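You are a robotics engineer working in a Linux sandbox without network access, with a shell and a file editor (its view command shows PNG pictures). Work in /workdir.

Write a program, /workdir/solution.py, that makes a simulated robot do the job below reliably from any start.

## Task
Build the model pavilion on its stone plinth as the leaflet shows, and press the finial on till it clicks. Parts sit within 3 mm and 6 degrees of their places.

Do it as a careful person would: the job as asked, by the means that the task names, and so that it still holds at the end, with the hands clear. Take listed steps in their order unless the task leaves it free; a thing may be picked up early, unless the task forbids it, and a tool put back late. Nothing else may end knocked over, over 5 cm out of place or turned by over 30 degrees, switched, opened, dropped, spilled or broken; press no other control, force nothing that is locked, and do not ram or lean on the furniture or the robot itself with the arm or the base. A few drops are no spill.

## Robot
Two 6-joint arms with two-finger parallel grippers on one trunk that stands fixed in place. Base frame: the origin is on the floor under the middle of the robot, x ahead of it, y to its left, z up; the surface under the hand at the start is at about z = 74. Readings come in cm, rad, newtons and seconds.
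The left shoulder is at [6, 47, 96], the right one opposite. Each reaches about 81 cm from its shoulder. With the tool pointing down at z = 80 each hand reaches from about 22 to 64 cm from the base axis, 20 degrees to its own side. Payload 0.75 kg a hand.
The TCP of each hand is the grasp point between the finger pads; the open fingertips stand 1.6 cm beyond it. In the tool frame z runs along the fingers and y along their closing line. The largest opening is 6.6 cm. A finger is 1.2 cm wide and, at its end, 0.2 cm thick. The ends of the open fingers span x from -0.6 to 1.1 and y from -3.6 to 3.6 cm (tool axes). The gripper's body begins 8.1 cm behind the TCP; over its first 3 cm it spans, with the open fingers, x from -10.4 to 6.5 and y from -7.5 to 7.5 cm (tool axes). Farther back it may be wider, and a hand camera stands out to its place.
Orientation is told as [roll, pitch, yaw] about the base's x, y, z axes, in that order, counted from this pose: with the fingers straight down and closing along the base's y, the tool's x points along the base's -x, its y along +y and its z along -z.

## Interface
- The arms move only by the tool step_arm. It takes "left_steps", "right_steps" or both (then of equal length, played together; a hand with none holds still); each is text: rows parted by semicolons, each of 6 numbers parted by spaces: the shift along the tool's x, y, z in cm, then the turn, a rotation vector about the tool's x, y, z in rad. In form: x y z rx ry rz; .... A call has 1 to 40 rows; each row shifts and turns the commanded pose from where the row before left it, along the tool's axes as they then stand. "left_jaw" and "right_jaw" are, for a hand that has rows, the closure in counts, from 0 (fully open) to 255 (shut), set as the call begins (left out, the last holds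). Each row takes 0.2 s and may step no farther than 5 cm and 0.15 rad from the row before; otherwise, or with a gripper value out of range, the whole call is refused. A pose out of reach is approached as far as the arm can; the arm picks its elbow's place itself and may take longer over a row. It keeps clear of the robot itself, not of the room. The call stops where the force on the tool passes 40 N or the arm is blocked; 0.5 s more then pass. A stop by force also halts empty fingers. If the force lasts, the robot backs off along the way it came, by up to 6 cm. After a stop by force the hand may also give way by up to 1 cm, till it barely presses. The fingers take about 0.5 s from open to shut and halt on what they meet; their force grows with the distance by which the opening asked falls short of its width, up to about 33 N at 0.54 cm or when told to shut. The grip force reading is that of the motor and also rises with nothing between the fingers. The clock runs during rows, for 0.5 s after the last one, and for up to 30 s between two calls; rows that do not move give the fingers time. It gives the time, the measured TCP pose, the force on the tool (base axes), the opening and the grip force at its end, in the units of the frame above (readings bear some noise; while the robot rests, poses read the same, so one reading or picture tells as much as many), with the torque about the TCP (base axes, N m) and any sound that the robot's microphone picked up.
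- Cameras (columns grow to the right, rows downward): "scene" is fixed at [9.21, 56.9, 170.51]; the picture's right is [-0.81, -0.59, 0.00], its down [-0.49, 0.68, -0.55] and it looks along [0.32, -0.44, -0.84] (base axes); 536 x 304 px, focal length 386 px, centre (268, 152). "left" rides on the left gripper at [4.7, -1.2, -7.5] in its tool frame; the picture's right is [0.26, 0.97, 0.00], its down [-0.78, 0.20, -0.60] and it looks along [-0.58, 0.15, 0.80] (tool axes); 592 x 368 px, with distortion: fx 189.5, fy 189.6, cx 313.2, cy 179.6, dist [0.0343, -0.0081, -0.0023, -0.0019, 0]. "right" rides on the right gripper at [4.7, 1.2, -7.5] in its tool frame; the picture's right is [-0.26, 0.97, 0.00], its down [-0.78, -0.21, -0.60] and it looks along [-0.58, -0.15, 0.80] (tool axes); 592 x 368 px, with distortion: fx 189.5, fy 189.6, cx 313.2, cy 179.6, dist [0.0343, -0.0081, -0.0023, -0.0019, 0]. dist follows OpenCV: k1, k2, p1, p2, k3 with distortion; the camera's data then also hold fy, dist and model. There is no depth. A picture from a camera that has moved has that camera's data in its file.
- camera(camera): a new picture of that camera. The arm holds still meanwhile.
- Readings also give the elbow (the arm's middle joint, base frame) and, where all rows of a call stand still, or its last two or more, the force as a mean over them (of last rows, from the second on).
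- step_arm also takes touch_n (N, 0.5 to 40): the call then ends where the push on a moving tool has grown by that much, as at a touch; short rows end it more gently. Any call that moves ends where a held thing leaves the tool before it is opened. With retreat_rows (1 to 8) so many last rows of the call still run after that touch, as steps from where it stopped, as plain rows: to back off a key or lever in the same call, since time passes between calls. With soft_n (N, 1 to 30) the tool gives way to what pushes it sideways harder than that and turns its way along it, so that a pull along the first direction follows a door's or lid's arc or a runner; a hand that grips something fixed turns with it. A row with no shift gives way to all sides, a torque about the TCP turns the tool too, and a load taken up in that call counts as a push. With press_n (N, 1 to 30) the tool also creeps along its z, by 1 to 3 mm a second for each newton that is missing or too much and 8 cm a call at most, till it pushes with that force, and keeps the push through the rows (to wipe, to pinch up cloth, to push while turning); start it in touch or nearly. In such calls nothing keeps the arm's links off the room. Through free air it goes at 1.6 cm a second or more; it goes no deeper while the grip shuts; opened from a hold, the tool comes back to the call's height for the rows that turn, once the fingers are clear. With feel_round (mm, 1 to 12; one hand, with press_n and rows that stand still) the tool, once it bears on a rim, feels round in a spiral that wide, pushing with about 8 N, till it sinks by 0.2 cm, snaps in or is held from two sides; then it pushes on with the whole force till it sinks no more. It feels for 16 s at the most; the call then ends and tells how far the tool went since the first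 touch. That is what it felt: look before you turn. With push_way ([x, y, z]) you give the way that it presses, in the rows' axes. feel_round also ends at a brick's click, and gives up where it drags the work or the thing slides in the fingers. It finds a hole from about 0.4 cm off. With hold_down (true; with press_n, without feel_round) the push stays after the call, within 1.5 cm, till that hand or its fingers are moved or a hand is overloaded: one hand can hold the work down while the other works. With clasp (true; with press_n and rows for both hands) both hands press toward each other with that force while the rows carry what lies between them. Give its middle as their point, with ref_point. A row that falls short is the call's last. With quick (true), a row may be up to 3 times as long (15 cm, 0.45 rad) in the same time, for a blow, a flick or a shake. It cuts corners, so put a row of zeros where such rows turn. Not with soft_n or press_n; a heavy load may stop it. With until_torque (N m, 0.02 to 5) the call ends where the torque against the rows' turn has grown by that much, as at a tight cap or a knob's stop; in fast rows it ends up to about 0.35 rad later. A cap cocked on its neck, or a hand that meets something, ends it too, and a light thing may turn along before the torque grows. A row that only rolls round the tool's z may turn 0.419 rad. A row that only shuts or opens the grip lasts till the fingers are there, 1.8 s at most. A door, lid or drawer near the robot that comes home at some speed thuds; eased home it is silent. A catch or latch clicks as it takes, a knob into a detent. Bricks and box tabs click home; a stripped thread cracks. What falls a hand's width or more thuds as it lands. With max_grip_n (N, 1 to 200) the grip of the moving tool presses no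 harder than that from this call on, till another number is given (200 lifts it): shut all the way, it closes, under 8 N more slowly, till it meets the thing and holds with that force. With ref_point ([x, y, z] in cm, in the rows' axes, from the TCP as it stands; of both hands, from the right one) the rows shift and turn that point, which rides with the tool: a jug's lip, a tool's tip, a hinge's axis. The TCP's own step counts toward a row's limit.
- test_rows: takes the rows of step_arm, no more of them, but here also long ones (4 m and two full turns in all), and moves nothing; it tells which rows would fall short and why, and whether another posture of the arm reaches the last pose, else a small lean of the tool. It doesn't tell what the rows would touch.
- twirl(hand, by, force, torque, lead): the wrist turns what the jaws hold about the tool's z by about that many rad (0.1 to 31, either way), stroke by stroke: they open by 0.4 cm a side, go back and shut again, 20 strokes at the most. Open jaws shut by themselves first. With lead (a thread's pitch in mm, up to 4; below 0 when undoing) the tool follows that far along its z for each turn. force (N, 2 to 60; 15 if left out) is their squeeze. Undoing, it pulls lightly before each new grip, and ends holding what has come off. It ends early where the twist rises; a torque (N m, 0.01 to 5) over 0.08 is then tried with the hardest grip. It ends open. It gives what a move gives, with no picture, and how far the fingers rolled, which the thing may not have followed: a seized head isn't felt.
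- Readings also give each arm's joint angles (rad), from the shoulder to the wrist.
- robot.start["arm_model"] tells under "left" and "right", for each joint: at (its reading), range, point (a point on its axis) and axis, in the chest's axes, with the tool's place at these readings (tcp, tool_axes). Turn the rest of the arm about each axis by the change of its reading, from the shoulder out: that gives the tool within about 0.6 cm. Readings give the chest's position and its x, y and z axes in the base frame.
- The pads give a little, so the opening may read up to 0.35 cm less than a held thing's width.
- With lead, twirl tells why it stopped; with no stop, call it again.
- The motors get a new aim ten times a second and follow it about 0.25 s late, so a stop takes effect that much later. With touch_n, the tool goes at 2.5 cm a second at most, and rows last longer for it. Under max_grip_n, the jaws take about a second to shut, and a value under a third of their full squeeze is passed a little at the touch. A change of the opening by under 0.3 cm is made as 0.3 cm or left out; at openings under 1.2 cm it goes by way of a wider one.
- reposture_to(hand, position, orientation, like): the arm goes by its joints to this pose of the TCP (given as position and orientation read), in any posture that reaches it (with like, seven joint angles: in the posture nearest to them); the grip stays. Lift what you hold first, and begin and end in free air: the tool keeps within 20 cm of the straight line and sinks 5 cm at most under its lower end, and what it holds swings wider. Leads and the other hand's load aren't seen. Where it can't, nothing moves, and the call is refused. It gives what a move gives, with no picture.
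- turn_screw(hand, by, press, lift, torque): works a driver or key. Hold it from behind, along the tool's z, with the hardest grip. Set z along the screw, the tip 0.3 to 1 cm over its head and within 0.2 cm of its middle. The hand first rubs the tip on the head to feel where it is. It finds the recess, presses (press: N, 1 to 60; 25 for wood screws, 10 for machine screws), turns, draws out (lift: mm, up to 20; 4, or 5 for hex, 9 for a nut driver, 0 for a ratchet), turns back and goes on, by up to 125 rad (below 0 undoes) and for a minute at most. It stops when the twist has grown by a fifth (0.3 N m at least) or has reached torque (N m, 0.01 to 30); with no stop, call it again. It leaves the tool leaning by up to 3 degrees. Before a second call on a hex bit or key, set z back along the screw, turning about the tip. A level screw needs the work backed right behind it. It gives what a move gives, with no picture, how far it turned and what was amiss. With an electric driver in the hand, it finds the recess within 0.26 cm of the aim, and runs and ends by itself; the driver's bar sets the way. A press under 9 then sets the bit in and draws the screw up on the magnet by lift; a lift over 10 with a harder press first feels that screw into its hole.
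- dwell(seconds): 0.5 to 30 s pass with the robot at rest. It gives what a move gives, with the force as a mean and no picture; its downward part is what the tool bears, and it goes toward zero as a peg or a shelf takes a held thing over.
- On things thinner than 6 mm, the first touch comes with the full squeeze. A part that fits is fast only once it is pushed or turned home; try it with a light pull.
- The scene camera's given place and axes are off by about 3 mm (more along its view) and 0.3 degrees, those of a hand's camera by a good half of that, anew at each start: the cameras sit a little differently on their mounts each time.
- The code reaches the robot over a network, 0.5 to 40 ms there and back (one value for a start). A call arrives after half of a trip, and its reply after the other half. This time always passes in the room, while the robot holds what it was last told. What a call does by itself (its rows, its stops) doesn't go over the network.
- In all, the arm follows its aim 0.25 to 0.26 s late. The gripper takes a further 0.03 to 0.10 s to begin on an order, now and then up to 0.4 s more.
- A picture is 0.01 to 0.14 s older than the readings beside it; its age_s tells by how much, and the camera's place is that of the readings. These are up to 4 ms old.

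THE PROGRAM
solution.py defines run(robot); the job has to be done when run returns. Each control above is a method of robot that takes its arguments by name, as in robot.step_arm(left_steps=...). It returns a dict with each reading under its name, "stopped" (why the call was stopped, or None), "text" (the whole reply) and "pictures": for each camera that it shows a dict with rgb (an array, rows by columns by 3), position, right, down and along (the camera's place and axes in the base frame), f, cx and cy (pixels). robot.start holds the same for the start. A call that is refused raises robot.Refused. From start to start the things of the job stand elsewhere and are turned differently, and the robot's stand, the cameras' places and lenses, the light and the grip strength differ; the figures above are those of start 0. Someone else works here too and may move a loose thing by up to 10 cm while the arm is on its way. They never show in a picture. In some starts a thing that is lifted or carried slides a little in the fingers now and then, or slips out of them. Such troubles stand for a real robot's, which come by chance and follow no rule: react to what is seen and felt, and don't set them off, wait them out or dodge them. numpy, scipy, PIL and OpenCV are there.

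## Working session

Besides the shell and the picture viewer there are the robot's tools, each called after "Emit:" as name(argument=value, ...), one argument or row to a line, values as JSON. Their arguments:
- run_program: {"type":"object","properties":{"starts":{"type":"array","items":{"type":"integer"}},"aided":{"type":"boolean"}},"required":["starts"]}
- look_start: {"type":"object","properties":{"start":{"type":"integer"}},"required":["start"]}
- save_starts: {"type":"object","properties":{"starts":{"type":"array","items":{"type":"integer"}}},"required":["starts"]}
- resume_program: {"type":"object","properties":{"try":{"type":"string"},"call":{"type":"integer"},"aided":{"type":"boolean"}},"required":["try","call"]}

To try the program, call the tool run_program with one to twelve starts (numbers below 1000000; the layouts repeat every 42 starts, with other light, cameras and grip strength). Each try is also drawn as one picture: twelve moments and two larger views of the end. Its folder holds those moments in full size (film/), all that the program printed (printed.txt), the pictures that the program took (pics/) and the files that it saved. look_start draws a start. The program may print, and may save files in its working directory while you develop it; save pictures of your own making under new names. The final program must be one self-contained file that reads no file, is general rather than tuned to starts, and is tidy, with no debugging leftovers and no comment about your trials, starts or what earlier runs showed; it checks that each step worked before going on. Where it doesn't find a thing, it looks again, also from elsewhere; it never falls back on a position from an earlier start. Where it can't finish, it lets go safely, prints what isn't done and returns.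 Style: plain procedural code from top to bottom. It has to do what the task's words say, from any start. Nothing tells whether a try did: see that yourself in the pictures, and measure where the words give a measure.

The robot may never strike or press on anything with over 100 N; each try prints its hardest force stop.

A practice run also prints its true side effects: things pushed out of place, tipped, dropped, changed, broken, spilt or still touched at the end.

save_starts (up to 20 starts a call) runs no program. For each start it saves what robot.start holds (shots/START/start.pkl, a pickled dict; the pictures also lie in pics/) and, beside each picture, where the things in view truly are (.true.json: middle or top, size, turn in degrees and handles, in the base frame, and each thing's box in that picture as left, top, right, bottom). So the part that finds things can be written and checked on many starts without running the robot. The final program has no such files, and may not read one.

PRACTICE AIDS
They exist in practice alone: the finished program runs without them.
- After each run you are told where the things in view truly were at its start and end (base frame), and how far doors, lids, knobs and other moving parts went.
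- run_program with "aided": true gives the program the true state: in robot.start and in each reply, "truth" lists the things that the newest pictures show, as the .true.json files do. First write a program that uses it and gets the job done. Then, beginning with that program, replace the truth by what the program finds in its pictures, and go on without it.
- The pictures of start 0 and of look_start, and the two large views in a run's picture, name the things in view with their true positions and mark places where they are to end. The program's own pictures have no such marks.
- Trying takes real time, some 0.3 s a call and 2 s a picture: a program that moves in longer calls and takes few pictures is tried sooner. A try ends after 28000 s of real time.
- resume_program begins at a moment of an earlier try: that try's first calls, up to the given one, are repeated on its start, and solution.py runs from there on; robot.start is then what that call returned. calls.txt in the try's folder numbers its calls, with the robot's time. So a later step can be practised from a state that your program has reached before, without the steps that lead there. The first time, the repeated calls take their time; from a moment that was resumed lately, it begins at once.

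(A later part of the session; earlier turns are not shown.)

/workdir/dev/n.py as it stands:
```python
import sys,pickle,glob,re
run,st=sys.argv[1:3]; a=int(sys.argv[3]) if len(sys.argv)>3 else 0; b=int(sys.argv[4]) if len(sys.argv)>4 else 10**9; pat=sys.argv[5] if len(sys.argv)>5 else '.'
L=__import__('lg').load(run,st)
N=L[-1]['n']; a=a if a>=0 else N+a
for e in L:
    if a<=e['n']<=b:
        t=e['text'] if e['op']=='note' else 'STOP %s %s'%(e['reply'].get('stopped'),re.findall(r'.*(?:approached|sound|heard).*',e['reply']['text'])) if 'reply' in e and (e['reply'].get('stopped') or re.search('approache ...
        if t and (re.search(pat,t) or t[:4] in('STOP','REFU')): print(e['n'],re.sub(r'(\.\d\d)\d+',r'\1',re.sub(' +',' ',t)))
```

View /workdir/pics/a.png

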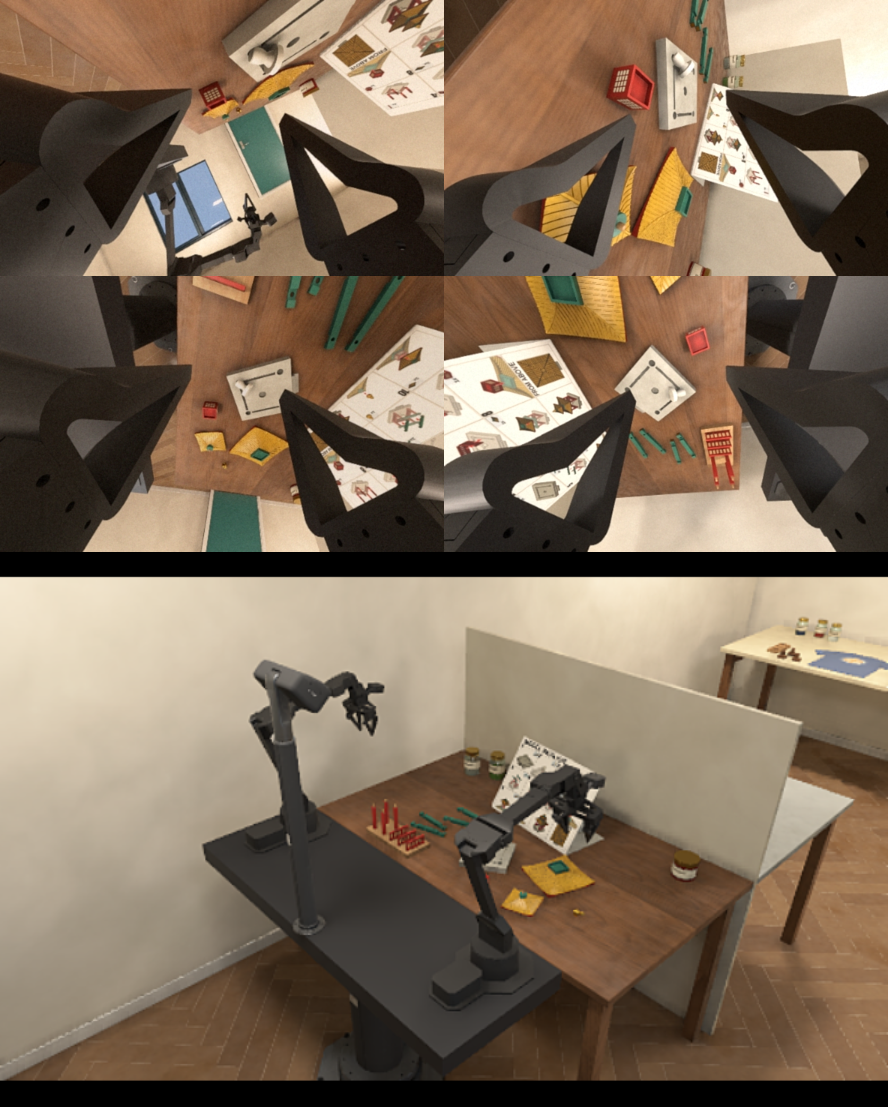

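```bash
cd /workdir/dev; python3 n.py 37 58 1108 1290 'insert|height|measure|inspect la|fill' | cut -c1-130 | head -32; cat tr.py | head -20; python3 tr.py 37 58 1108 1300 'large' | cut -c1-900
```

```text
1112 measure[1111] -> [0.82 1. ] 0.1s
1121 measure[1120] -> [0.68 1. ] 0.1s
1127 measure[1125] -> [0.71 0.5 1. ] 3.5s
1127  height 1.55 [ 1.01 -2.1 15.35 -3.32 -2.02 0.57]
1127  insert 1 False 0. [ 0.79 -2.19 -15.35 -3.50 -1.67 -0.57]
1139 measure[1137] -> [0.74 0.6 1. ] 1.9s
1139  height 0.10 [ 0.63 1.22 0.74 6.87 -0.00 5.47]
1139 insert[1125] right large roof@ -> True 5.4s
1144 measure[1142] -> [0.73 0.6 1. ] 2.0s
1144  height 0.04 [0.38 1.50 0.31 2.26 0.65 6.54]
1144 fill[1108] large roof@ -> True 11.1s
1170  inspect large roof 0.82 [-0.31 0.04 -0.15]
1173 measure[1172] -> [0.67 1. ] 0.1s
1182 measure[1181] -> [0.82 1. ] 0.1s
1188 measure[1186] -> [0.78 0.61 0.53] 3.1s
1188  height 1.91 [ -15.05 0.66 15.86 4.78 -158.39 -75.69]
1188  insert 1 False 0. [ -2.65 -14.83 -15.86 157.62 -16.31 75.69]
1188  height 1.91 [ -15.05 0.66 15.86 4.78 -158.39 -75.69]
1188  height 1.91 [ -15.05 0.66 15.86 4.78 -158.39 -75.69]
1192 measure[1190] -> [0.79 0.57 0.48] 3.9s
1192  height 1.55 [ 0.64 0.94 15.25 -12.17 1.82 -3.13]
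1192  insert 1 False 0. [ -0.85 0.75 -15.25 -3.33 -11.85 3.13]
1205 measure[1203] -> [0.74 0.54 0.55] 2.6s
1205  height 1.25 [ 1.69 0.53 12.15 -18.50 8.49 -8.54]
1205  insert 1 True 0. [ -0.30 1.75 -12.15 -10.92 -17.18 8.54]
1205  height 1.25 [ 1.69 0.53 12.15 -18.50 8.49 -8.54]
1205  height 1.25 [ 1.69 0.53 12.15 -18.50 8.49 -8.54]
1208 measure[1206] -> [0.73 0.61 0.44] 4.0s
1208  height 1.22 [ -0.91 0.46 12.05 -10.10 -4.01 -4.26]
1208  insert 1 False 0. [ -0.58 -0.84 -12.05 2.57 -10.56 4.26]
1233 measure[1231] -> [0.69 0.64 0.51] 3.3s
1233  height 1.02 [ 0.98 -2.01 9.14 -26.43 -43.83 2.70]
"""tr.py run start a b name: true places of a thing at the pictures"""
import sys,lg
L=lg.load(int(sys.argv[1]),sys.argv[2]); a,b=map(int,sys.argv[3:5]); last=None
for e in L:
    if e['op']=='camera' and a<=e['n']<=b:
        v=[(t['centre'],t['yaw'],t['tilt']) for t in e['reply'].get('truth',[]) if any(sys.argv[5] in str(x) for x in t.values() if isinstance(x,str))]
        if v: print(e['n'],v if v!=last else '=',end='; '); last=v
print()
1108 [([52.9, -31.5, 76.6], -91.0, 0)]; 1112 =; 1121 [([48.4, -6.3, 93.6], -175.0, 1)]; 1126 [([48.7, -6.3, 90.1], -174.0, 0)]; 1127 =; 1138 [([48.6, -6.1, 88.6], -174.0, 0)]; 1139 =; 1143 [([48.6, -6.1, 88.5], -174.0, 0)]; 1144 =; 1149 =; 1152 =; 1156 =; 1163 =; 1167 =; 1170 =; 1173 =; 1182 [([50.2, -6.2, 89.2], -172.0, 0)]; 1187 =; 1188 =; 1191 =; 1192 =; 1204 [([50.1, -6.1, 89.1], -172.0, 1)]; 1205 =; 1207 [([50.1, -6.1, 89.1], -172.0, 0)]; 1208 =; 1232 [([50.1, -6.2, 89.1], -172.0, 0)]; 1233 =; 1238 =; 1239 =; 1255 [([50.2, -6.0, 89.2], -172.0, 0)]; 1256 =; 1260 [([50.1, -6.1, 89.1], -172.0, 0)]; 1261 =; 1266 =; 1269 =; 1272 =; 1278 =; 1281 =; 1284 =; 1287 =; 1296 =; 
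```

```bash
cd /workdir; wc -l src/*; ls dev; cat src/85_job.py src/90_run.py
```

```text
   154 src/10_head.py
    96 src/20_solids.py
   156 src/30_parts.py
   238 src/40_vision.py
   310 src/50_motion.py
   342 src/60_search.py
   189 src/70_grasps.py
   199 src/75_handling.py
   348 src/80_steps.py
    65 src/85_job.py
   107 src/90_run.py
  2204 total
R.npy
X14.pkl
a.txt
att.py
ax.py
ax2.py
ax3.py
ax4.py
ax5.py
ax6.py
b1.pkl
b1.py
b2.py
b3.py
b4.py
b5.py
b6.py
b7.pkl
b7.py
b8.py
b9.py
base0.py
build.sh
cal0.py
cal1.py
cal2.py
cal7.pkl
cl.py
col.py
dj.py
dry.py
e.py
e1.py
e2.py
e3.py
e4.py
e5.py
e6.py
e7.py
e8.py
ed.py
exp_common.py
feas.py
fing.py
ft.py
i.sh
insp.py
lab.py
lay11.pkl
lay14.pkl
lay22.pkl
lay3.pkl
lay31.pkl
lay35.pkl
lay38.pkl
layouts.pkl
lg.py
low.py
lw.py
m1.py
m2.py
meas0.py
mk.py
mont.py
mv.py
n.py
off.py
ov.py
pg.py
pk.py
pl.py
plinths.pkl
plot.py
pr.py
reg.py
res.py
rp.py
rt.py
s.py
sg.py
sh.py
show.py
showf.py
sim.py
sk.py
stats1.py
sv0.pkl
sv100.pkl
sv11.pkl
sv12.pkl
sv14.pkl
sv15.pkl
sv16.pkl
sv2.pkl
sv22.pkl
sv3.pkl
sv31.pkl
sv35.pkl
sv38.pkl
sv4.pkl
sv6.pkl
sv8.pkl
sv9.pkl
t.py
t2.py
tail.py
top.py
tr.py
turn.py
turn2.py
ub.py
wd.py
wt.py
wv.py
x1.py
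x2.py
x3.py
x4.py
z.py
# ---------------------------------------------------------------- the job

ROUNDS = 32


def move_on(world, arm, slot, plan):
    """Takes a held part one stage nearer its slot: into it, to the other hand, or to a stop on the table.

    Each of these costs the more the more often it has been tried with this grip.
    """
    part, grasp = arm['held'], inverse(arm['grip'])
    kind, things = part['kind'], [ROOM] + without(world['things'], part)
    stops = (plan['stops'][:, None] @ symmetries(kind)).reshape(-1, 4, 4)
    options = (place_costs(arm, kind, goal_of(world, slot), grasp[None], things, GRACE)[:, 0],
               meeting_costs(kind, grasp) + plan['onward'][OTHER[arm['hand']]],
               hold_costs(arm, kind, stops, grasp, things, GRACE) + np.repeat(plan['stop costs'], PINCHES[kind][1]))
    placing, passing, stopping = (costs + tried * world['random'].uniform(0.5, 0.9, costs.shape)
                                  for costs, tried in zip(options, arm['tried']))
    least = [costs.min(initial=np.inf) for costs in (placing, passing, stopping)]
    choice = np.argmin(least)
    arm['tried'][choice] += 1
    note('  move_on', np.array(least))
    if np.isinf(least[choice]) or arm['tried'].sum() > 5:
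        set_aside(world, arm)
    elif choice == 0:
        seat(world, arm, dict(slot, place=slot['place'] @ symmetries(kind)[placing.argmin()]))
    elif choice == 1:
        hand_over(world, arm, passing)
    else:
        put_down(world, arm, stops[stopping.argmin()])


def loose_parts(world, kind):
    """The parts of a kind that are still to be placed; any that lie on the pavilion have to go first."""
    parts = [thing for thing in world['things'] if thing['kind'] == kind and thing.get('site') != 'plinth']
    return [part for part in parts if np.abs((inverse(world['plinth']['pose']) @ part['pose'])[:2, 3]).max() < 8.2] or parts


def fill(world, slot):
    """Gets a part into a slot, going on from whatever has become of it; tells whether one sits there."""
    kind, place, plan, baffled = slot['kind'], slot['place'], None, 0
    for count in range(ROUNDS):
        for thing in world['lost']:
            if thing['kind'] in (kind, 'plinth') and not any(seek(world, thing) for _ in range(3)):
                return False
        holders, parts = [arm for arm in world['arms'].values() if arm['held']], loose_parts(world, kind)
        for part in parts:
            if not holders and ('clicked' in part if kind == 'finial' else height_over(world, slot, part) <= HOME):
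                part.update(site='plinth', place=place, seen=place, pose=world['plinth']['pose'] @ place)
                return True
        with contextlib.suppress(Slipped):
            if holders:
                move_on(world, holders[0], slot, plan)
            elif not nudge(world, parts[0], slot):
                plan = plan_for(world, parts, goal_of(world, slot), 0.2 * count)
                if np.isfinite(plan['cost']):
                    pick_up(world, plan)
                elif baffled < 2:
                    baffled += 1
                    lose(world, plan['part'])
                else:
                    break
    return False


def open_slots(world, steps):
    """The slots of these steps that are still to be filled, in the leaflet's order and the far ones of each first."""
    base = world['plinth']['pose']
    shoulder = min(SHOULDER.values(), key=lambda point: length(point - base[:3, 3]))
    return [slot for step in steps
            for slot in sorted(step, key=lambda slot: -length((base @ slot['place'])[:3, 3] - shoulder))
            if not any(np.allclose(thing['place'], slot['place']) for thing in on_site(world, 'plinth'))]


def effort(world, pose):
    """What the whole job would cost, were the plinth in this pose."""
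    plinth, total = dict(world['plinth'], pose=pose), 0
    world = dict(world, plinth=plinth, things=[plinth] + without(world['things'], world['plinth']))
    for slot in open_slots(world, STEPS):
        goal, parts = pose @ slot['place'], loose_parts(world, slot['kind'])
        if parts:
            plan = plan_for(world, parts, goal, 0)
            total += min(plan['cost'], 20)
            world['things'] = without(world['things'], plan['part'])
        world['things'].append(dict(make_thing(slot['kind'], goal), site='plinth', place=slot['place']))
    return total


def draw_nearer(world):
    """Draws the plinth a little toward the robot, if that brings its slots within much easier reach."""
    plinth, wanted = world['plinth'], -3.5 * X
    if effort(world, plinth['pose']) < effort(world, shift(wanted) @ plinth['pose']) + 6:
        return
    for hand in HANDS * 2:
        way = unit((SHOULDER[hand] - plinth['pose'][:3, 3]) * [1, 1, 0])
        if wanted @ way > 0.8 and (among(plinth, world['things']) or seek(world, plinth)):
            wanted = wanted - pull_plinth(world, world['arms'][hand], way, wanted @ way)


def look_over(world):
    """Measures the pavilion from all sides; gives the parts that do not show in their places.

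    Beams and lantern, which show poorly, are told by the roofs that rest on them.
    """
    base, *parts = on_site(world, 'plinth')
    views, amiss = close_views(world, (middle_of(base) + middle_of(parts[-1])) / 2, 20, 28), []
    fit(views, site_groups(world, 'plinth'), world['things'], NEAR_SPANS[2:], 4 * VIEW_SLACK)
    for part in parts:
        part['seen'] = inverse(base['pose']) @ part['pose']
        good, count = tally(views, [part], world['things'])
        shown = (good + 10) / (count + 10) > 0.33 or part['kind'] in ('beam', 'lantern')
        note('  inspect', part['kind'], (good + 10) / (count + 10), 10 * (part['seen'] - part['place'])[:3, 3])
        if not shown or length((part['seen'] - part['place'])[:3, 3]) > HOME:
            amiss.append(part)
    return amiss


def reopen(world, part):
    """Frees a seated part's slot again, if a closer search shows where the part is."""
    lose(world, part)
    if seek(world, part):
        del part['site']
    else:
        world['lost'], world['things'] = without(world['lost'], part), world['things'] + [part]


def make_world(robot):
    arms = {hand: {'hand': hand, 'errors': np.zeros(18), 'drift': np.eye(4), 'sag': np.zeros(6), 'held': None,
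                   'lag': USUAL_LAG, 'doubt': (0.3 * USUAL_LAG[:, None, None]) ** 2 * np.eye(2),
                   'grip': None, 'fixed': False, 'lens': lens(robot.start['pictures'][hand])} for hand in HANDS}
    world = {'robot': robot, 'arms': arms, 'things': [], 'lost': [], 'random': np.random.default_rng(0)}
    take_readings(world, robot.start)
    for arm in arms.values():
        arm['command'] = forward(arm['joints'])
    return world


def build(world):
    """Builds as far as it can, and looks each storey over before the next goes on; gives what is not seen in place."""
    draw_nearer(world)
    for steps in STEPS[:3], STEPS[3:5], *([step] for step in STEPS[5:]):
        for tries_left in 2, 1, 0:
            if not all(fill(world, slot) for slot in open_slots(world, steps)):
                return open_slots(world, STEPS)
            amiss = look_over(world)
            for part in amiss:
                if tries_left and any(part['kind'] == step[0]['kind'] for step in steps):
                    reopen(world, part)
            if not open_slots(world, steps):
                break
    return amiss


def withdraw(world):
    """Empties the hands and takes them clear of the work."""
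    for arm in world['arms'].values():
        if arm['held']:
            with contextlib.suppress(Slipped):
                set_aside(world, arm)
    for arm in world['arms'].values():
        with contextlib.suppress(Slipped):
            park(world, arm)


def run(robot):
    world = make_world(robot)
    if any(survey(world, offset) for offset in (0, 0.15, -0.12)):
        left = [each['kind'] for each in build(world)]
        print('Not done. Not seen in place: ' + ', '.join(left) if left else 'The pavilion is built.')
    else:
        print('Not done: the plinth was not found, so nothing has been built.')
    withdraw(world)
```

```bash
cd /workdir; cat src/10_head.py src/20_solids.py src/30_parts.py
```

```text
"""Builds the model pavilion on its plinth with two arms and their hand cameras.

Each arm is first calibrated against the plinth. Every part is then found by its colour and shape,
measured by fitting its edges in the pictures, gripped so that its place can be reached (by way of
the other hand if need be), measured again over its place, lowered in and checked.
Lengths are in cm, angles in rad, and poses are 4 x 4 matrices in the base frame.
"""
import contextlib
import functools
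import itertools
import re

import cv2
import numpy as np
from scipy.ndimage import uniform_filter
from scipy.optimize import least_squares
from scipy.spatial import ConvexHull
from scipy.spatial.distance import cdist
from scipy.spatial.transform import Rotation

HANDS = ('left', 'right')
OTHER = {'left': 'right', 'right': 'left'}
SIDE = {'left': 1, 'right': -1}
TABLE_Z = 74.0
WIDE_OPEN = 6.6
X, Y, Z = np.eye(3)
QUARTER = np.pi / 2


# ---------------------------------------------------------------- poses

def shift(position):
    """The pose, or stack of poses, that shifts by position."""
    position = np.asarray(position, float)
    pose = np.tile(np.eye(4), position.shape[:-1] + (1, 1))
    pose[..., :3, 3] = position
    return pose


def spin(axis, angle):
    """The pose, or stack of poses, that turns about axis by angle."""
    cross = np.zeros((4, 4))
    cross[[2, 0, 1], [1, 2, 0]] = axis
    cross = cross - cross.T
    angle = np.asarray(angle, float)[..., None, None]
    return np.eye(4) + np.sin(angle) * cross + (1 - np.cos(angle)) * (cross @ cross)


def random_turns(count, random):
    poses = shift(np.zeros((count, 3)))
    poses[:, :3, :3] = Rotation.random(count, random).as_matrix()
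    return poses


def inverse(pose):
    return np.linalg.inv(pose)


def carry(pose, points):
    """Points given in the frame of pose, told in the outer frame."""
    return points @ np.swapaxes(pose[..., :3, :3], -1, -2) + pose[..., None, :3, 3]


def nudged(pose, step):
    """The pose shifted by step[:3] and turned about its own origin by step[3:]."""
    moved = pose.copy()
    moved[:3, :3] = Rotation.from_rotvec(step[3:]).as_matrix() @ pose[:3, :3]
    moved[:3, 3] += step[:3]
    return moved


def difference(goal, pose):
    """The step that nudges pose into goal."""
    turn = Rotation.from_matrix(goal[:3, :3] @ pose[:3, :3].T).as_rotvec()
    return np.r_[goal[:3, 3] - pose[:3, 3], turn]


def yaw_of(pose):
    return np.arctan2(pose[1, 0], pose[0, 0])


def length(vectors):
    return np.linalg.norm(vectors, axis=-1)


def dot(first, second):
    return (first * second).sum(-1)


def unit(vectors):
    return vectors / np.maximum(length(vectors), 1e-9)[..., None]


def ramp(values, low, high):
    return np.clip((values - low) / (high - low), 0, 1)


# ---------------------------------------------------------------- arm kinematics

SHOULDER = {'left': np.array([6.0, 47.0, 96.0]), 'right': np.array([6.0, -47.0, 96.0])}
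UPPER_ARM, FOREARM, HAND_LENGTH, ELBOW_OFFSET = 30.585, 30.0, 19.975, 0.19595
JOINT_SIGN = {'left': np.array([-1, 1, 1, -1, 1, -1]), 'right': np.ones(6)}
CAMERA_MOUNT = {'left': nudged(np.eye(4), [4.68, -1.26, -7.6, -0.5451, -0.4180, 1.2624]),
                'right': nudged(np.eye(4), [4.71, 1.26, -7.5, -0.4475, -0.5824, 1.7567])}


def forward(joints):
    """The tool's pose relative to the shoulder."""
    waist, shoulder, elbow, roll, pitch, twist = np.moveaxis(joints, -1, 0)
    return (spin(Z, waist) @ spin(Y, shoulder + ELBOW_OFFSET) @ shift(UPPER_ARM * Z)
            @ spin(Y, elbow - ELBOW_OFFSET) @ shift(FOREARM * Z)
            @ spin(Z, roll) @ spin(Y, pitch) @ spin(Z, twist) @ shift(HAND_LENGTH * Z))


def backward(tool):
    """Joint angles for a tool pose relative to the shoulder; the arm is straight where it is too short."""
    wrist = tool[..., :3, 3] - HAND_LENGTH * tool[..., :3, 2]
    cosine = (length(wrist) ** 2 - UPPER_ARM ** 2 - FOREARM ** 2) / (2 * UPPER_ARM * FOREARM)
    bend = np.arccos(np.clip(cosine, -1, 1))
    waist = np.arctan2(wrist[..., 1], wrist[..., 0])
    lean = (np.arctan2(length(wrist[..., :2]), wrist[..., 2])
            - np.arctan2(FOREARM * np.sin(bend), UPPER_ARM + FOREARM * np.cos(bend)))
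    rest = spin(Y, -lean - bend) @ spin(Z, -waist) @ tool
    return np.stack([waist, lean - ELBOW_OFFSET, bend + ELBOW_OFFSET,
                     np.arctan2(rest[..., 1, 2], rest[..., 0, 2]), np.arccos(np.clip(rest[..., 2, 2], -1, 1)),
                     np.arctan2(rest[..., 2, 1], -rest[..., 2, 0])], -1)


def shoulder_pose(hand, errors):
    return nudged(shift(SHOULDER[hand]), errors[12:])


def true_tool(hand, errors, joints):
    """The tool's true pose at these joint readings; errors holds those of joints, camera mount and base."""
    return shoulder_pose(hand, errors) @ forward(joints + errors[:6])


def camera_mount(hand, errors):
    return nudged(CAMERA_MOUNT[hand], errors[6:12])


def camera_pose(hand, errors, joints):
    return true_tool(hand, errors, joints) @ camera_mount(hand, errors)


def tool_pose(arm, joints=None):
    return arm['drift'] @ true_tool(arm['hand'], arm['errors'], arm['joints'] if joints is None else joints)


def joints_for(arm, tool):
    """The joint readings at which the tool truly has this pose."""
    return backward(inverse(arm['drift'] @ shoulder_pose(arm['hand'], arm['errors'])) @ tool) - arm['errors'][:6]


# ---------------------------------------------------------------- shapes

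COLOURS = ('red', 'green', 'yellow', 'stone', 'tan', 'gold', 'black')
CREASE, ROUND, RIM = range(3)


def square(half_x, half_y=None):
    return np.array([[1, 1], [-1, 1], [-1, -1], [1, -1]]) * [half_x, half_y or half_x]


def circle(radius, corners=24):
    angles = np.arange(corners) * 2 * np.pi / corners
    return radius * np.c_[np.cos(angles), np.sin(angles)]


def at_height(polygon, z):
    return np.c_[polygon, np.full(len(polygon), z)]


def edge_samples(start, end, face_a, face_b, sort, colour, rough):
    """Rows of: point, direction, the normals of both faces, sort, colour, and the model's roughness."""
    count = max(1, round(length(end - start) / max(0.3, length(end - start) / 24)))
    return [np.r_[start + (end - start) * (k + 0.5) / count, unit(end - start), face_a, face_b,
                  sort, COLOURS.index(colour), rough] for k in range(count)]


def solid(colour, points, rough=0.0):
    """The convex body around these points, with its faces and samples of its edges."""
    hull = ConvexHull(points)
    edges = []
    for a, (corners, neighbours) in enumerate(zip(hull.simplices, hull.neighbors)):
        for k, b in enumerate(neighbours):
            face_a, face_b = hull.equations[a, :3], hull.equations[b, :3]
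            if a < b and face_a @ face_b < 0.9999:
                start, end = points[np.delete(corners, k)]
                edges += edge_samples(start, end, face_a, face_b, ROUND if face_a @ face_b > 0.6 else CREASE,
                                      colour, rough)
    return {'colour': colour, 'points': points[hull.vertices], 'edges': np.array(edges),
            'faces': np.unique(hull.equations.round(6), axis=0)}


def prism(colour, polygon, bottom, top, rough=0.0):
    return solid(colour, np.r_[at_height(polygon, bottom), at_height(polygon, top)], rough)


def turned(colour, profile, rough=0.0):
    """A convex body of revolution from (height, radius) pairs."""
    return solid(colour, np.vstack([at_height(circle(radius), z) for z, radius in profile]), rough)


def rim(colour, polygon, z, facing=1, sort=RIM):
    """Samples of the edge of an opening in a level face; one that is not dark inside counts as a crease."""
    corners = at_height(polygon, z)
    return [row for start, end in zip(corners, np.roll(corners, -1, 0))
            for row in edge_samples(start, end, facing * Z, unit(np.cross(Z, end - start)), sort, colour, 0.0)]


def body_gaps(body, points):
    """How far points lie outside a convex body, at least."""
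    box = length(np.maximum(np.maximum(body['points'].min(0) - points, points - body['points'].max(0)), 0))
    planes = (points @ body['faces'][:, :3].T + body['faces'][:, 3]).max(-1)
    return np.where(planes > 0, np.maximum(planes, box), planes)


def thinned(points, spacing):
    return points[np.unique((points / spacing).round(), axis=0, return_index=True)[1]]


def shape(solids, rims=(), edges=None):
    """A thing made of convex bodies, with the edges that show on its outside."""
    if edges is None:
        edges = np.vstack([body['edges'] for body in solids])
    for face, next_face in ((6, 9), (9, 6)):
        beside = edges[:, :3] + 0.02 * edges[:, face:face + 3] - 0.01 * edges[:, next_face:next_face + 3]
        edges = edges[np.min([body_gaps(body, beside) for body in solids], 0) >= 0]
    points = np.vstack([body['points'] for body in solids])
    middle = (points.min(0) + points.max(0)) / 2
    return {'solids': solids, 'edges': np.vstack([edges, *rims]), 'points': points, 'middle': middle,
            'radius': length(points - middle).max(),
            'probes': thinned(np.vstack([points] + [body['edges'][:, :3] for body in solids]), 1.2)}


def gaps(points, things, far=6.0):
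    """How far points lie outside these things, up to far."""
    flat = points.reshape(-1, 3)
    gap = (np.zeros(points.shape[:-1]) + far).ravel()
    squares = (flat ** 2).sum(1)
    for thing in things:
        middle = middle_of(thing)
        near = np.flatnonzero(squares - 2 * flat @ middle + middle @ middle < (gap + thing['shape']['radius']) ** 2)
        local = (flat[near] - thing['pose'][:3, 3]) @ thing['pose'][:3, :3]
        for body in thing['shape']['solids'] if len(near) else ():
            gap[near] = np.minimum(gap[near], body_gaps(body, local))
    return gap.reshape(points.shape[:-1])


# ---------------------------------------------------------------- the kit

BAY = 5.5
CORNERS = square(BAY)


def eaves(half, z, lift):
    """Samples of a roof's four eaves, which curve up toward the corners."""
    along = np.linspace(-0.9, 0.9, 25)
    line = np.c_[np.full(25, half), half * along, z + lift * np.abs(along) ** 3]
    return [edge_samples(start, end, 0.05 * turn[:3, 0] + Z, 0.05 * turn[:3, 0] - Z, ROUND, 'yellow', 0.04)[0]
            for turn in spin(Z, QUARTER * np.arange(4))
            for start, end in zip(carry(turn, line), carry(turn, line[1:]))]


def roof(lug, board, sections, lift, crown, rims=()):
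    """A roof from the half widths of its lug and board, (height, half width) pairs of its slopes, and its crown."""
    (eave, half), (ridge, _) = sections[0], sections[-1]
    bodies = [prism('green', square(lug), 0, 0.7, 0.1), prism('red', square(board), 0.7, eave), *crown]
    slopes = [solid('yellow', np.r_[at_height(square(wide), low), at_height(square(narrow), high)])
              for (low, wide), (high, narrow) in zip(sections, sections[1:])]
    edges = np.vstack([body['edges'] for body in bodies])
    return shape(bodies + slopes, [*rims, eaves(half, eave, lift)], edges[(edges[:, 2] < eave - 0.1) | (edges[:, 2] > ridge + 0.3)])


SHAPES = {
    'plinth': shape([prism('stone', square(8.2), 0, 2.4), prism('stone', square(2.8, 0.55) - [0, 8.75], 0, 1.6, 0.1),
                     prism('stone', square(2.8, 1.1) - [0, 9.3], 0, 0.8, 0.1)],
                    [rim('stone', opening, 2.4) for opening in
                     [circle(1.045), square(4.25, 0.35) + [0, BAY], square(0.35, 4.25) + [BAY, 0],
                      square(0.35, 4.25) - [BAY, 0], *(circle(0.845, 16) + corner for corner in CORNERS)]]),
    'leaflet': shape([solid('stone', np.r_[at_height(square(21.2, 0.4), 0),
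                                           at_height(square(21.2, 0.4) + [0, 14.7], 25.7)], 0.5)]),
    'rack': shape([prism('tan', square(5.4, 12), 0, 1.8, 0.05)]),
    'table': shape([turned('stone', [(0, 0.92), (0.1, 1.0), (1.35, 1.0), (2.25, 0.7)]),
                    turned('stone', [(2.25, 0.7), (3.05, 1.25)], 0.1), prism('stone', circle(1.88), 3.05, 3.85)]),
    'railing': shape([prism('red', square(4.18, 0.3), 0, 1.5), prism('red', square(4.15, 0.24), 1.5, 3.5),
                      prism('red', square(4.18, 0.3), 3.5, 4.2)]),
    'column': shape([prism('red', circle(0.8), 0, 10.2), turned('tan', [(10.2, 0.345), (11.34, 0.345), (11.5, 0.21)])]),
    'beam': shape([*(prism('gold', square(0.01, 0.62) + [x, 0], 0.17, 1.23, 0.1) for x in (-7.595, 7.595)),
                   prism('green', square(7.585, 0.8), 0, 0.68), prism('green', square(4.635, 0.8), 0, 1.39),
                   *(prism('green', square(0.61, 0.8) + [x, 0], 0, 1.39) for x in (-6.975, 6.975))],
                  [rim('green', circle(0.433, 16) + [x, 0], z, facing)
                   for x in (-BAY, BAY) for z, facing in ((0.68, 1), (0, -1))]),
    'large roof': roof(4.6, 8.74, [(1.19, 8.75), (2.2, 5.5), (3.9, 2.55)], 0.84, [prism('green', square(2.57), 3.6, 5.2)],
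                       [rim('green', square(2.15), 5.2, sort=CREASE)]),
    'lantern': shape([prism('red', square(2.02), 0, 0.75), prism('red', square(2.09), 0.75, 3.8)],
                     [rim('red', square(1.77), 3.8, sort=CREASE)]),
    'small roof': roof(1.7, 5.17, [(1.1, 5.18), (1.9, 3.0), (3.2, 1.0)], 0.56,
                       [prism('green', circle(1.16), 3.0, 4.5), turned('tan', [(4.5, 0.34), (5.22, 0.34), (5.4, 0.21)])]),
    'finial': shape([turned('gold', [(0, 0.88), (0.39, 1.145), (1.26, 1.145), (1.93, 0.47)]),
                     turned('gold', [(1.93, 0.47), (2.27, 0.665), (2.57, 0.665), (3.49, 0.05)])],
                    [rim('gold', circle(0.38, 12), 0, -1)]),
}
IN_RACK = ([('column', shift([x, y, 0.5])) for x in (-2.8, 2.8) for y in (4.0, 9.6)]
           + [('railing', shift([0, y, 1.0])) for y in (-1.15, -5.65, -10.15)])
SHAPES['rackful'] = shape(SHAPES['rack']['solids'] + [solid('red', carry(place, SHAPES[kind]['solids'][0]['points']))
                                                      for kind, place in IN_RACK])


def make_thing(kind, pose):
    return {'kind': kind, 'shape': SHAPES[kind], 'pose': pose}


def middle_of(thing):
    return thing['pose'][:3, :3] @ thing['shape']['middle'] + thing['pose'][:3, 3]


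def among(thing, things):
    return any(thing is other for other in things)


def without(things, *left_out):
    return [thing for thing in things if not among(thing, left_out)]


def rests(kind, turns):
    """The poses in which a thing, turned in each of these ways, lies with its middle over the table's origin."""
    poses = np.array([turn @ shift(-SHAPES[kind]['middle']) for turn in turns])
    poses[:, 2, 3] += TABLE_Z - carry(poses, SHAPES[kind]['points'])[..., 2].min(1)
    return poses


UPRIGHT, ON_SIDE, OVERTURNED = spin(X, QUARTER * np.arange(3))
RESTING = {kind: spin(X, np.radians(tilts)) for kind, tilts in {
    'table': (0, 70, 180), 'railing': (0, 90), 'column': (0, 90), 'beam': (0,), 'large roof': (0,),
    'lantern': (0, 90), 'small roof': (0,), 'finial': (0, 90), 'plinth': (0,), 'rackful': (0,), 'leaflet': (0,)}.items()}
LOOK_ALIKES = {kind: shift(height * Z) @ turns @ shift(-height * Z) for kind, height, turns in (
    ('plinth', 0, spin(Z, QUARTER * np.arange(4))),
    ('table', 2.3, [UPRIGHT, OVERTURNED]),
    ('railing', 2.1, [UPRIGHT, OVERTURNED]),
    ('column', 5.1, [UPRIGHT, OVERTURNED]),
    ('beam', 0.7, spin(X, QUARTER * np.arange(4))),
    ('lantern', 1.9, np.r_[spin(X, QUARTER * np.arange(4)), spin(Y, [-QUARTER, QUARTER])]),
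    ('finial', 1.1, spin(Y, np.arange(6) * np.pi / 3)))}
OPENINGS = {  # points in notches, between bars and on panes, and the sides from which they show
    'railing': np.array([[[x, 0, z], side] for x in np.linspace(-3.5, 3.5, 29) for z in (2.8, 3.05) for side in (Y, -Y)]),
    'beam': np.array([[[end + x, y, 1.3], side] for end in (-BAY, BAY) for x in (-0.4, 0, 0.4) for y in (-0.7, 0.7)
                      for side in (Y, -Y)]),
    'lantern': np.array([[2.09 * side + along * np.cross(Z, side) + 2.95 * Z, side]
                         for along in (-1.1, -0.37, 0.37, 1.1) for side in (X, Y, -X, -Y)])}


# ---------------------------------------------------------------- the hands

FINGER_SECTIONS = np.array([  # z, x from, x to, y from and y to, counted from the fingertip's inner edge
    [1.6, -0.15, 0.87, 0.0, 0.2], [-4.2, -2.2, 2.2, 0.45, 2.2], [-5.0, -2.5, 3.0, 0.5, 2.4],
    [-6.2, -2.5, 3.0, 0.6, 2.5], [-8.0, -2.0, 2.0, 0.6, 2.5]])
FINGER = [np.array([[x, y, z] for z, *spans in pair for x in spans[:2] for y in spans[2:]])
          for pair in zip(FINGER_SECTIONS, FINGER_SECTIONS[1:])]
SHAPES['finger'] = shape([solid('black', corners) for corners in FINGER])
SHAPES['far finger'] = shape([solid('black', corners * [1, -1, 1]) for corners in FINGER])
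SHAPES['palm'] = shape([prism('black', square(2.6, 7.5), -10.2, -7), prism('black', square(3.4), -23, -10),
                        prism('black', square(4, 2.3) - [7, 0], -13.6, -8.4),
                        prism('black', square(2, 2.5) + [4.5, 0], -11, -8)])
SHAPES['forearm'] = shape([prism('black', square(3.2), 0, FOREARM)])
SHAPES['room'] = shape([prism('black', square(120), 0, TABLE_Z), prism('black', square(20, 64) - [2.7, 0], 0, 84.5),
                        prism('black', square(20, 80) + [99, 0], 0, 90),
                        *(prism('black', circle(radius, 8) + place[:2], 84, top)
                          for place in SHOULDER.values() for radius, top in ((10.5, 88.5), (7, 100)))])
SHAPES['unseen'] = shape([prism('black', square(120), 0, TABLE_Z + 12)])
ROOM = make_thing('room', np.eye(4))
PALM_BALLS = np.array([[x, y, -8.9, 2.6] for x in (-1, 1) for y in (-5.8, -2.9, 0, 2.9, 5.8)]
                      + [[x, y, z, radius] for x, z, radius in ((-8.4, -11, 3.3), (4.9, -8.8, 2.1)) for y in (-1, 1)]
                      + [[0, 0, z, 4.6] for z in (-13, -16.5, -20)] + [[-5, 0, -12, 2.2]])


def hand_balls(opening):
    """Centres, in the tool frame, and radii of balls that cover a hand, more amply toward the wrist."""
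    balls = []
    for z in (1.48, 1.0, 0.3, -0.6, -1.6, -2.8, -4.2, -5.6):
        back, front, inner, outer = (np.interp(-z, -FINGER_SECTIONS[:, 0], span) for span in FINGER_SECTIONS.T[1:])
        radius = (outer - inner) / 2
        balls += [[x, side * (inner + outer) / 2, z, radius + inner, side / 2]
                  for x in np.linspace(back + radius, front - radius, 3) for side in (1, -1)]
    balls = np.r_[balls, np.pad(PALM_BALLS, ((0, 0), (0, 1)))]
    return balls[:, :3] + np.multiply.outer(opening, np.outer(balls[:, 4], Y)), balls[:, 3]


def hand_things(tool, opening):
    return [make_thing('finger', tool @ shift(Y * opening / 2)), make_thing('far finger', tool @ shift(-Y * opening / 2)),
            make_thing('palm', tool)]


def elbow_pose(arm, joints):
    waist, shoulder, elbow = np.moveaxis(joints + arm['errors'][:6], -1, 0)[:3]
    return (shift(SHOULDER[arm['hand']]) @ spin(Z, waist) @ spin(Y, shoulder + ELBOW_OFFSET) @ shift(UPPER_ARM * Z)
            @ spin(Y, elbow - ELBOW_OFFSET))


def arm_things(arm, joints=None):
    """An arm's hand and forearm, as things that are in the way."""
    joints = arm['joints'] if joints is None else joints
    return hand_things(tool_pose(arm, joints), arm['width']) + [make_thing('forearm', elbow_pose(arm, joints))]
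```

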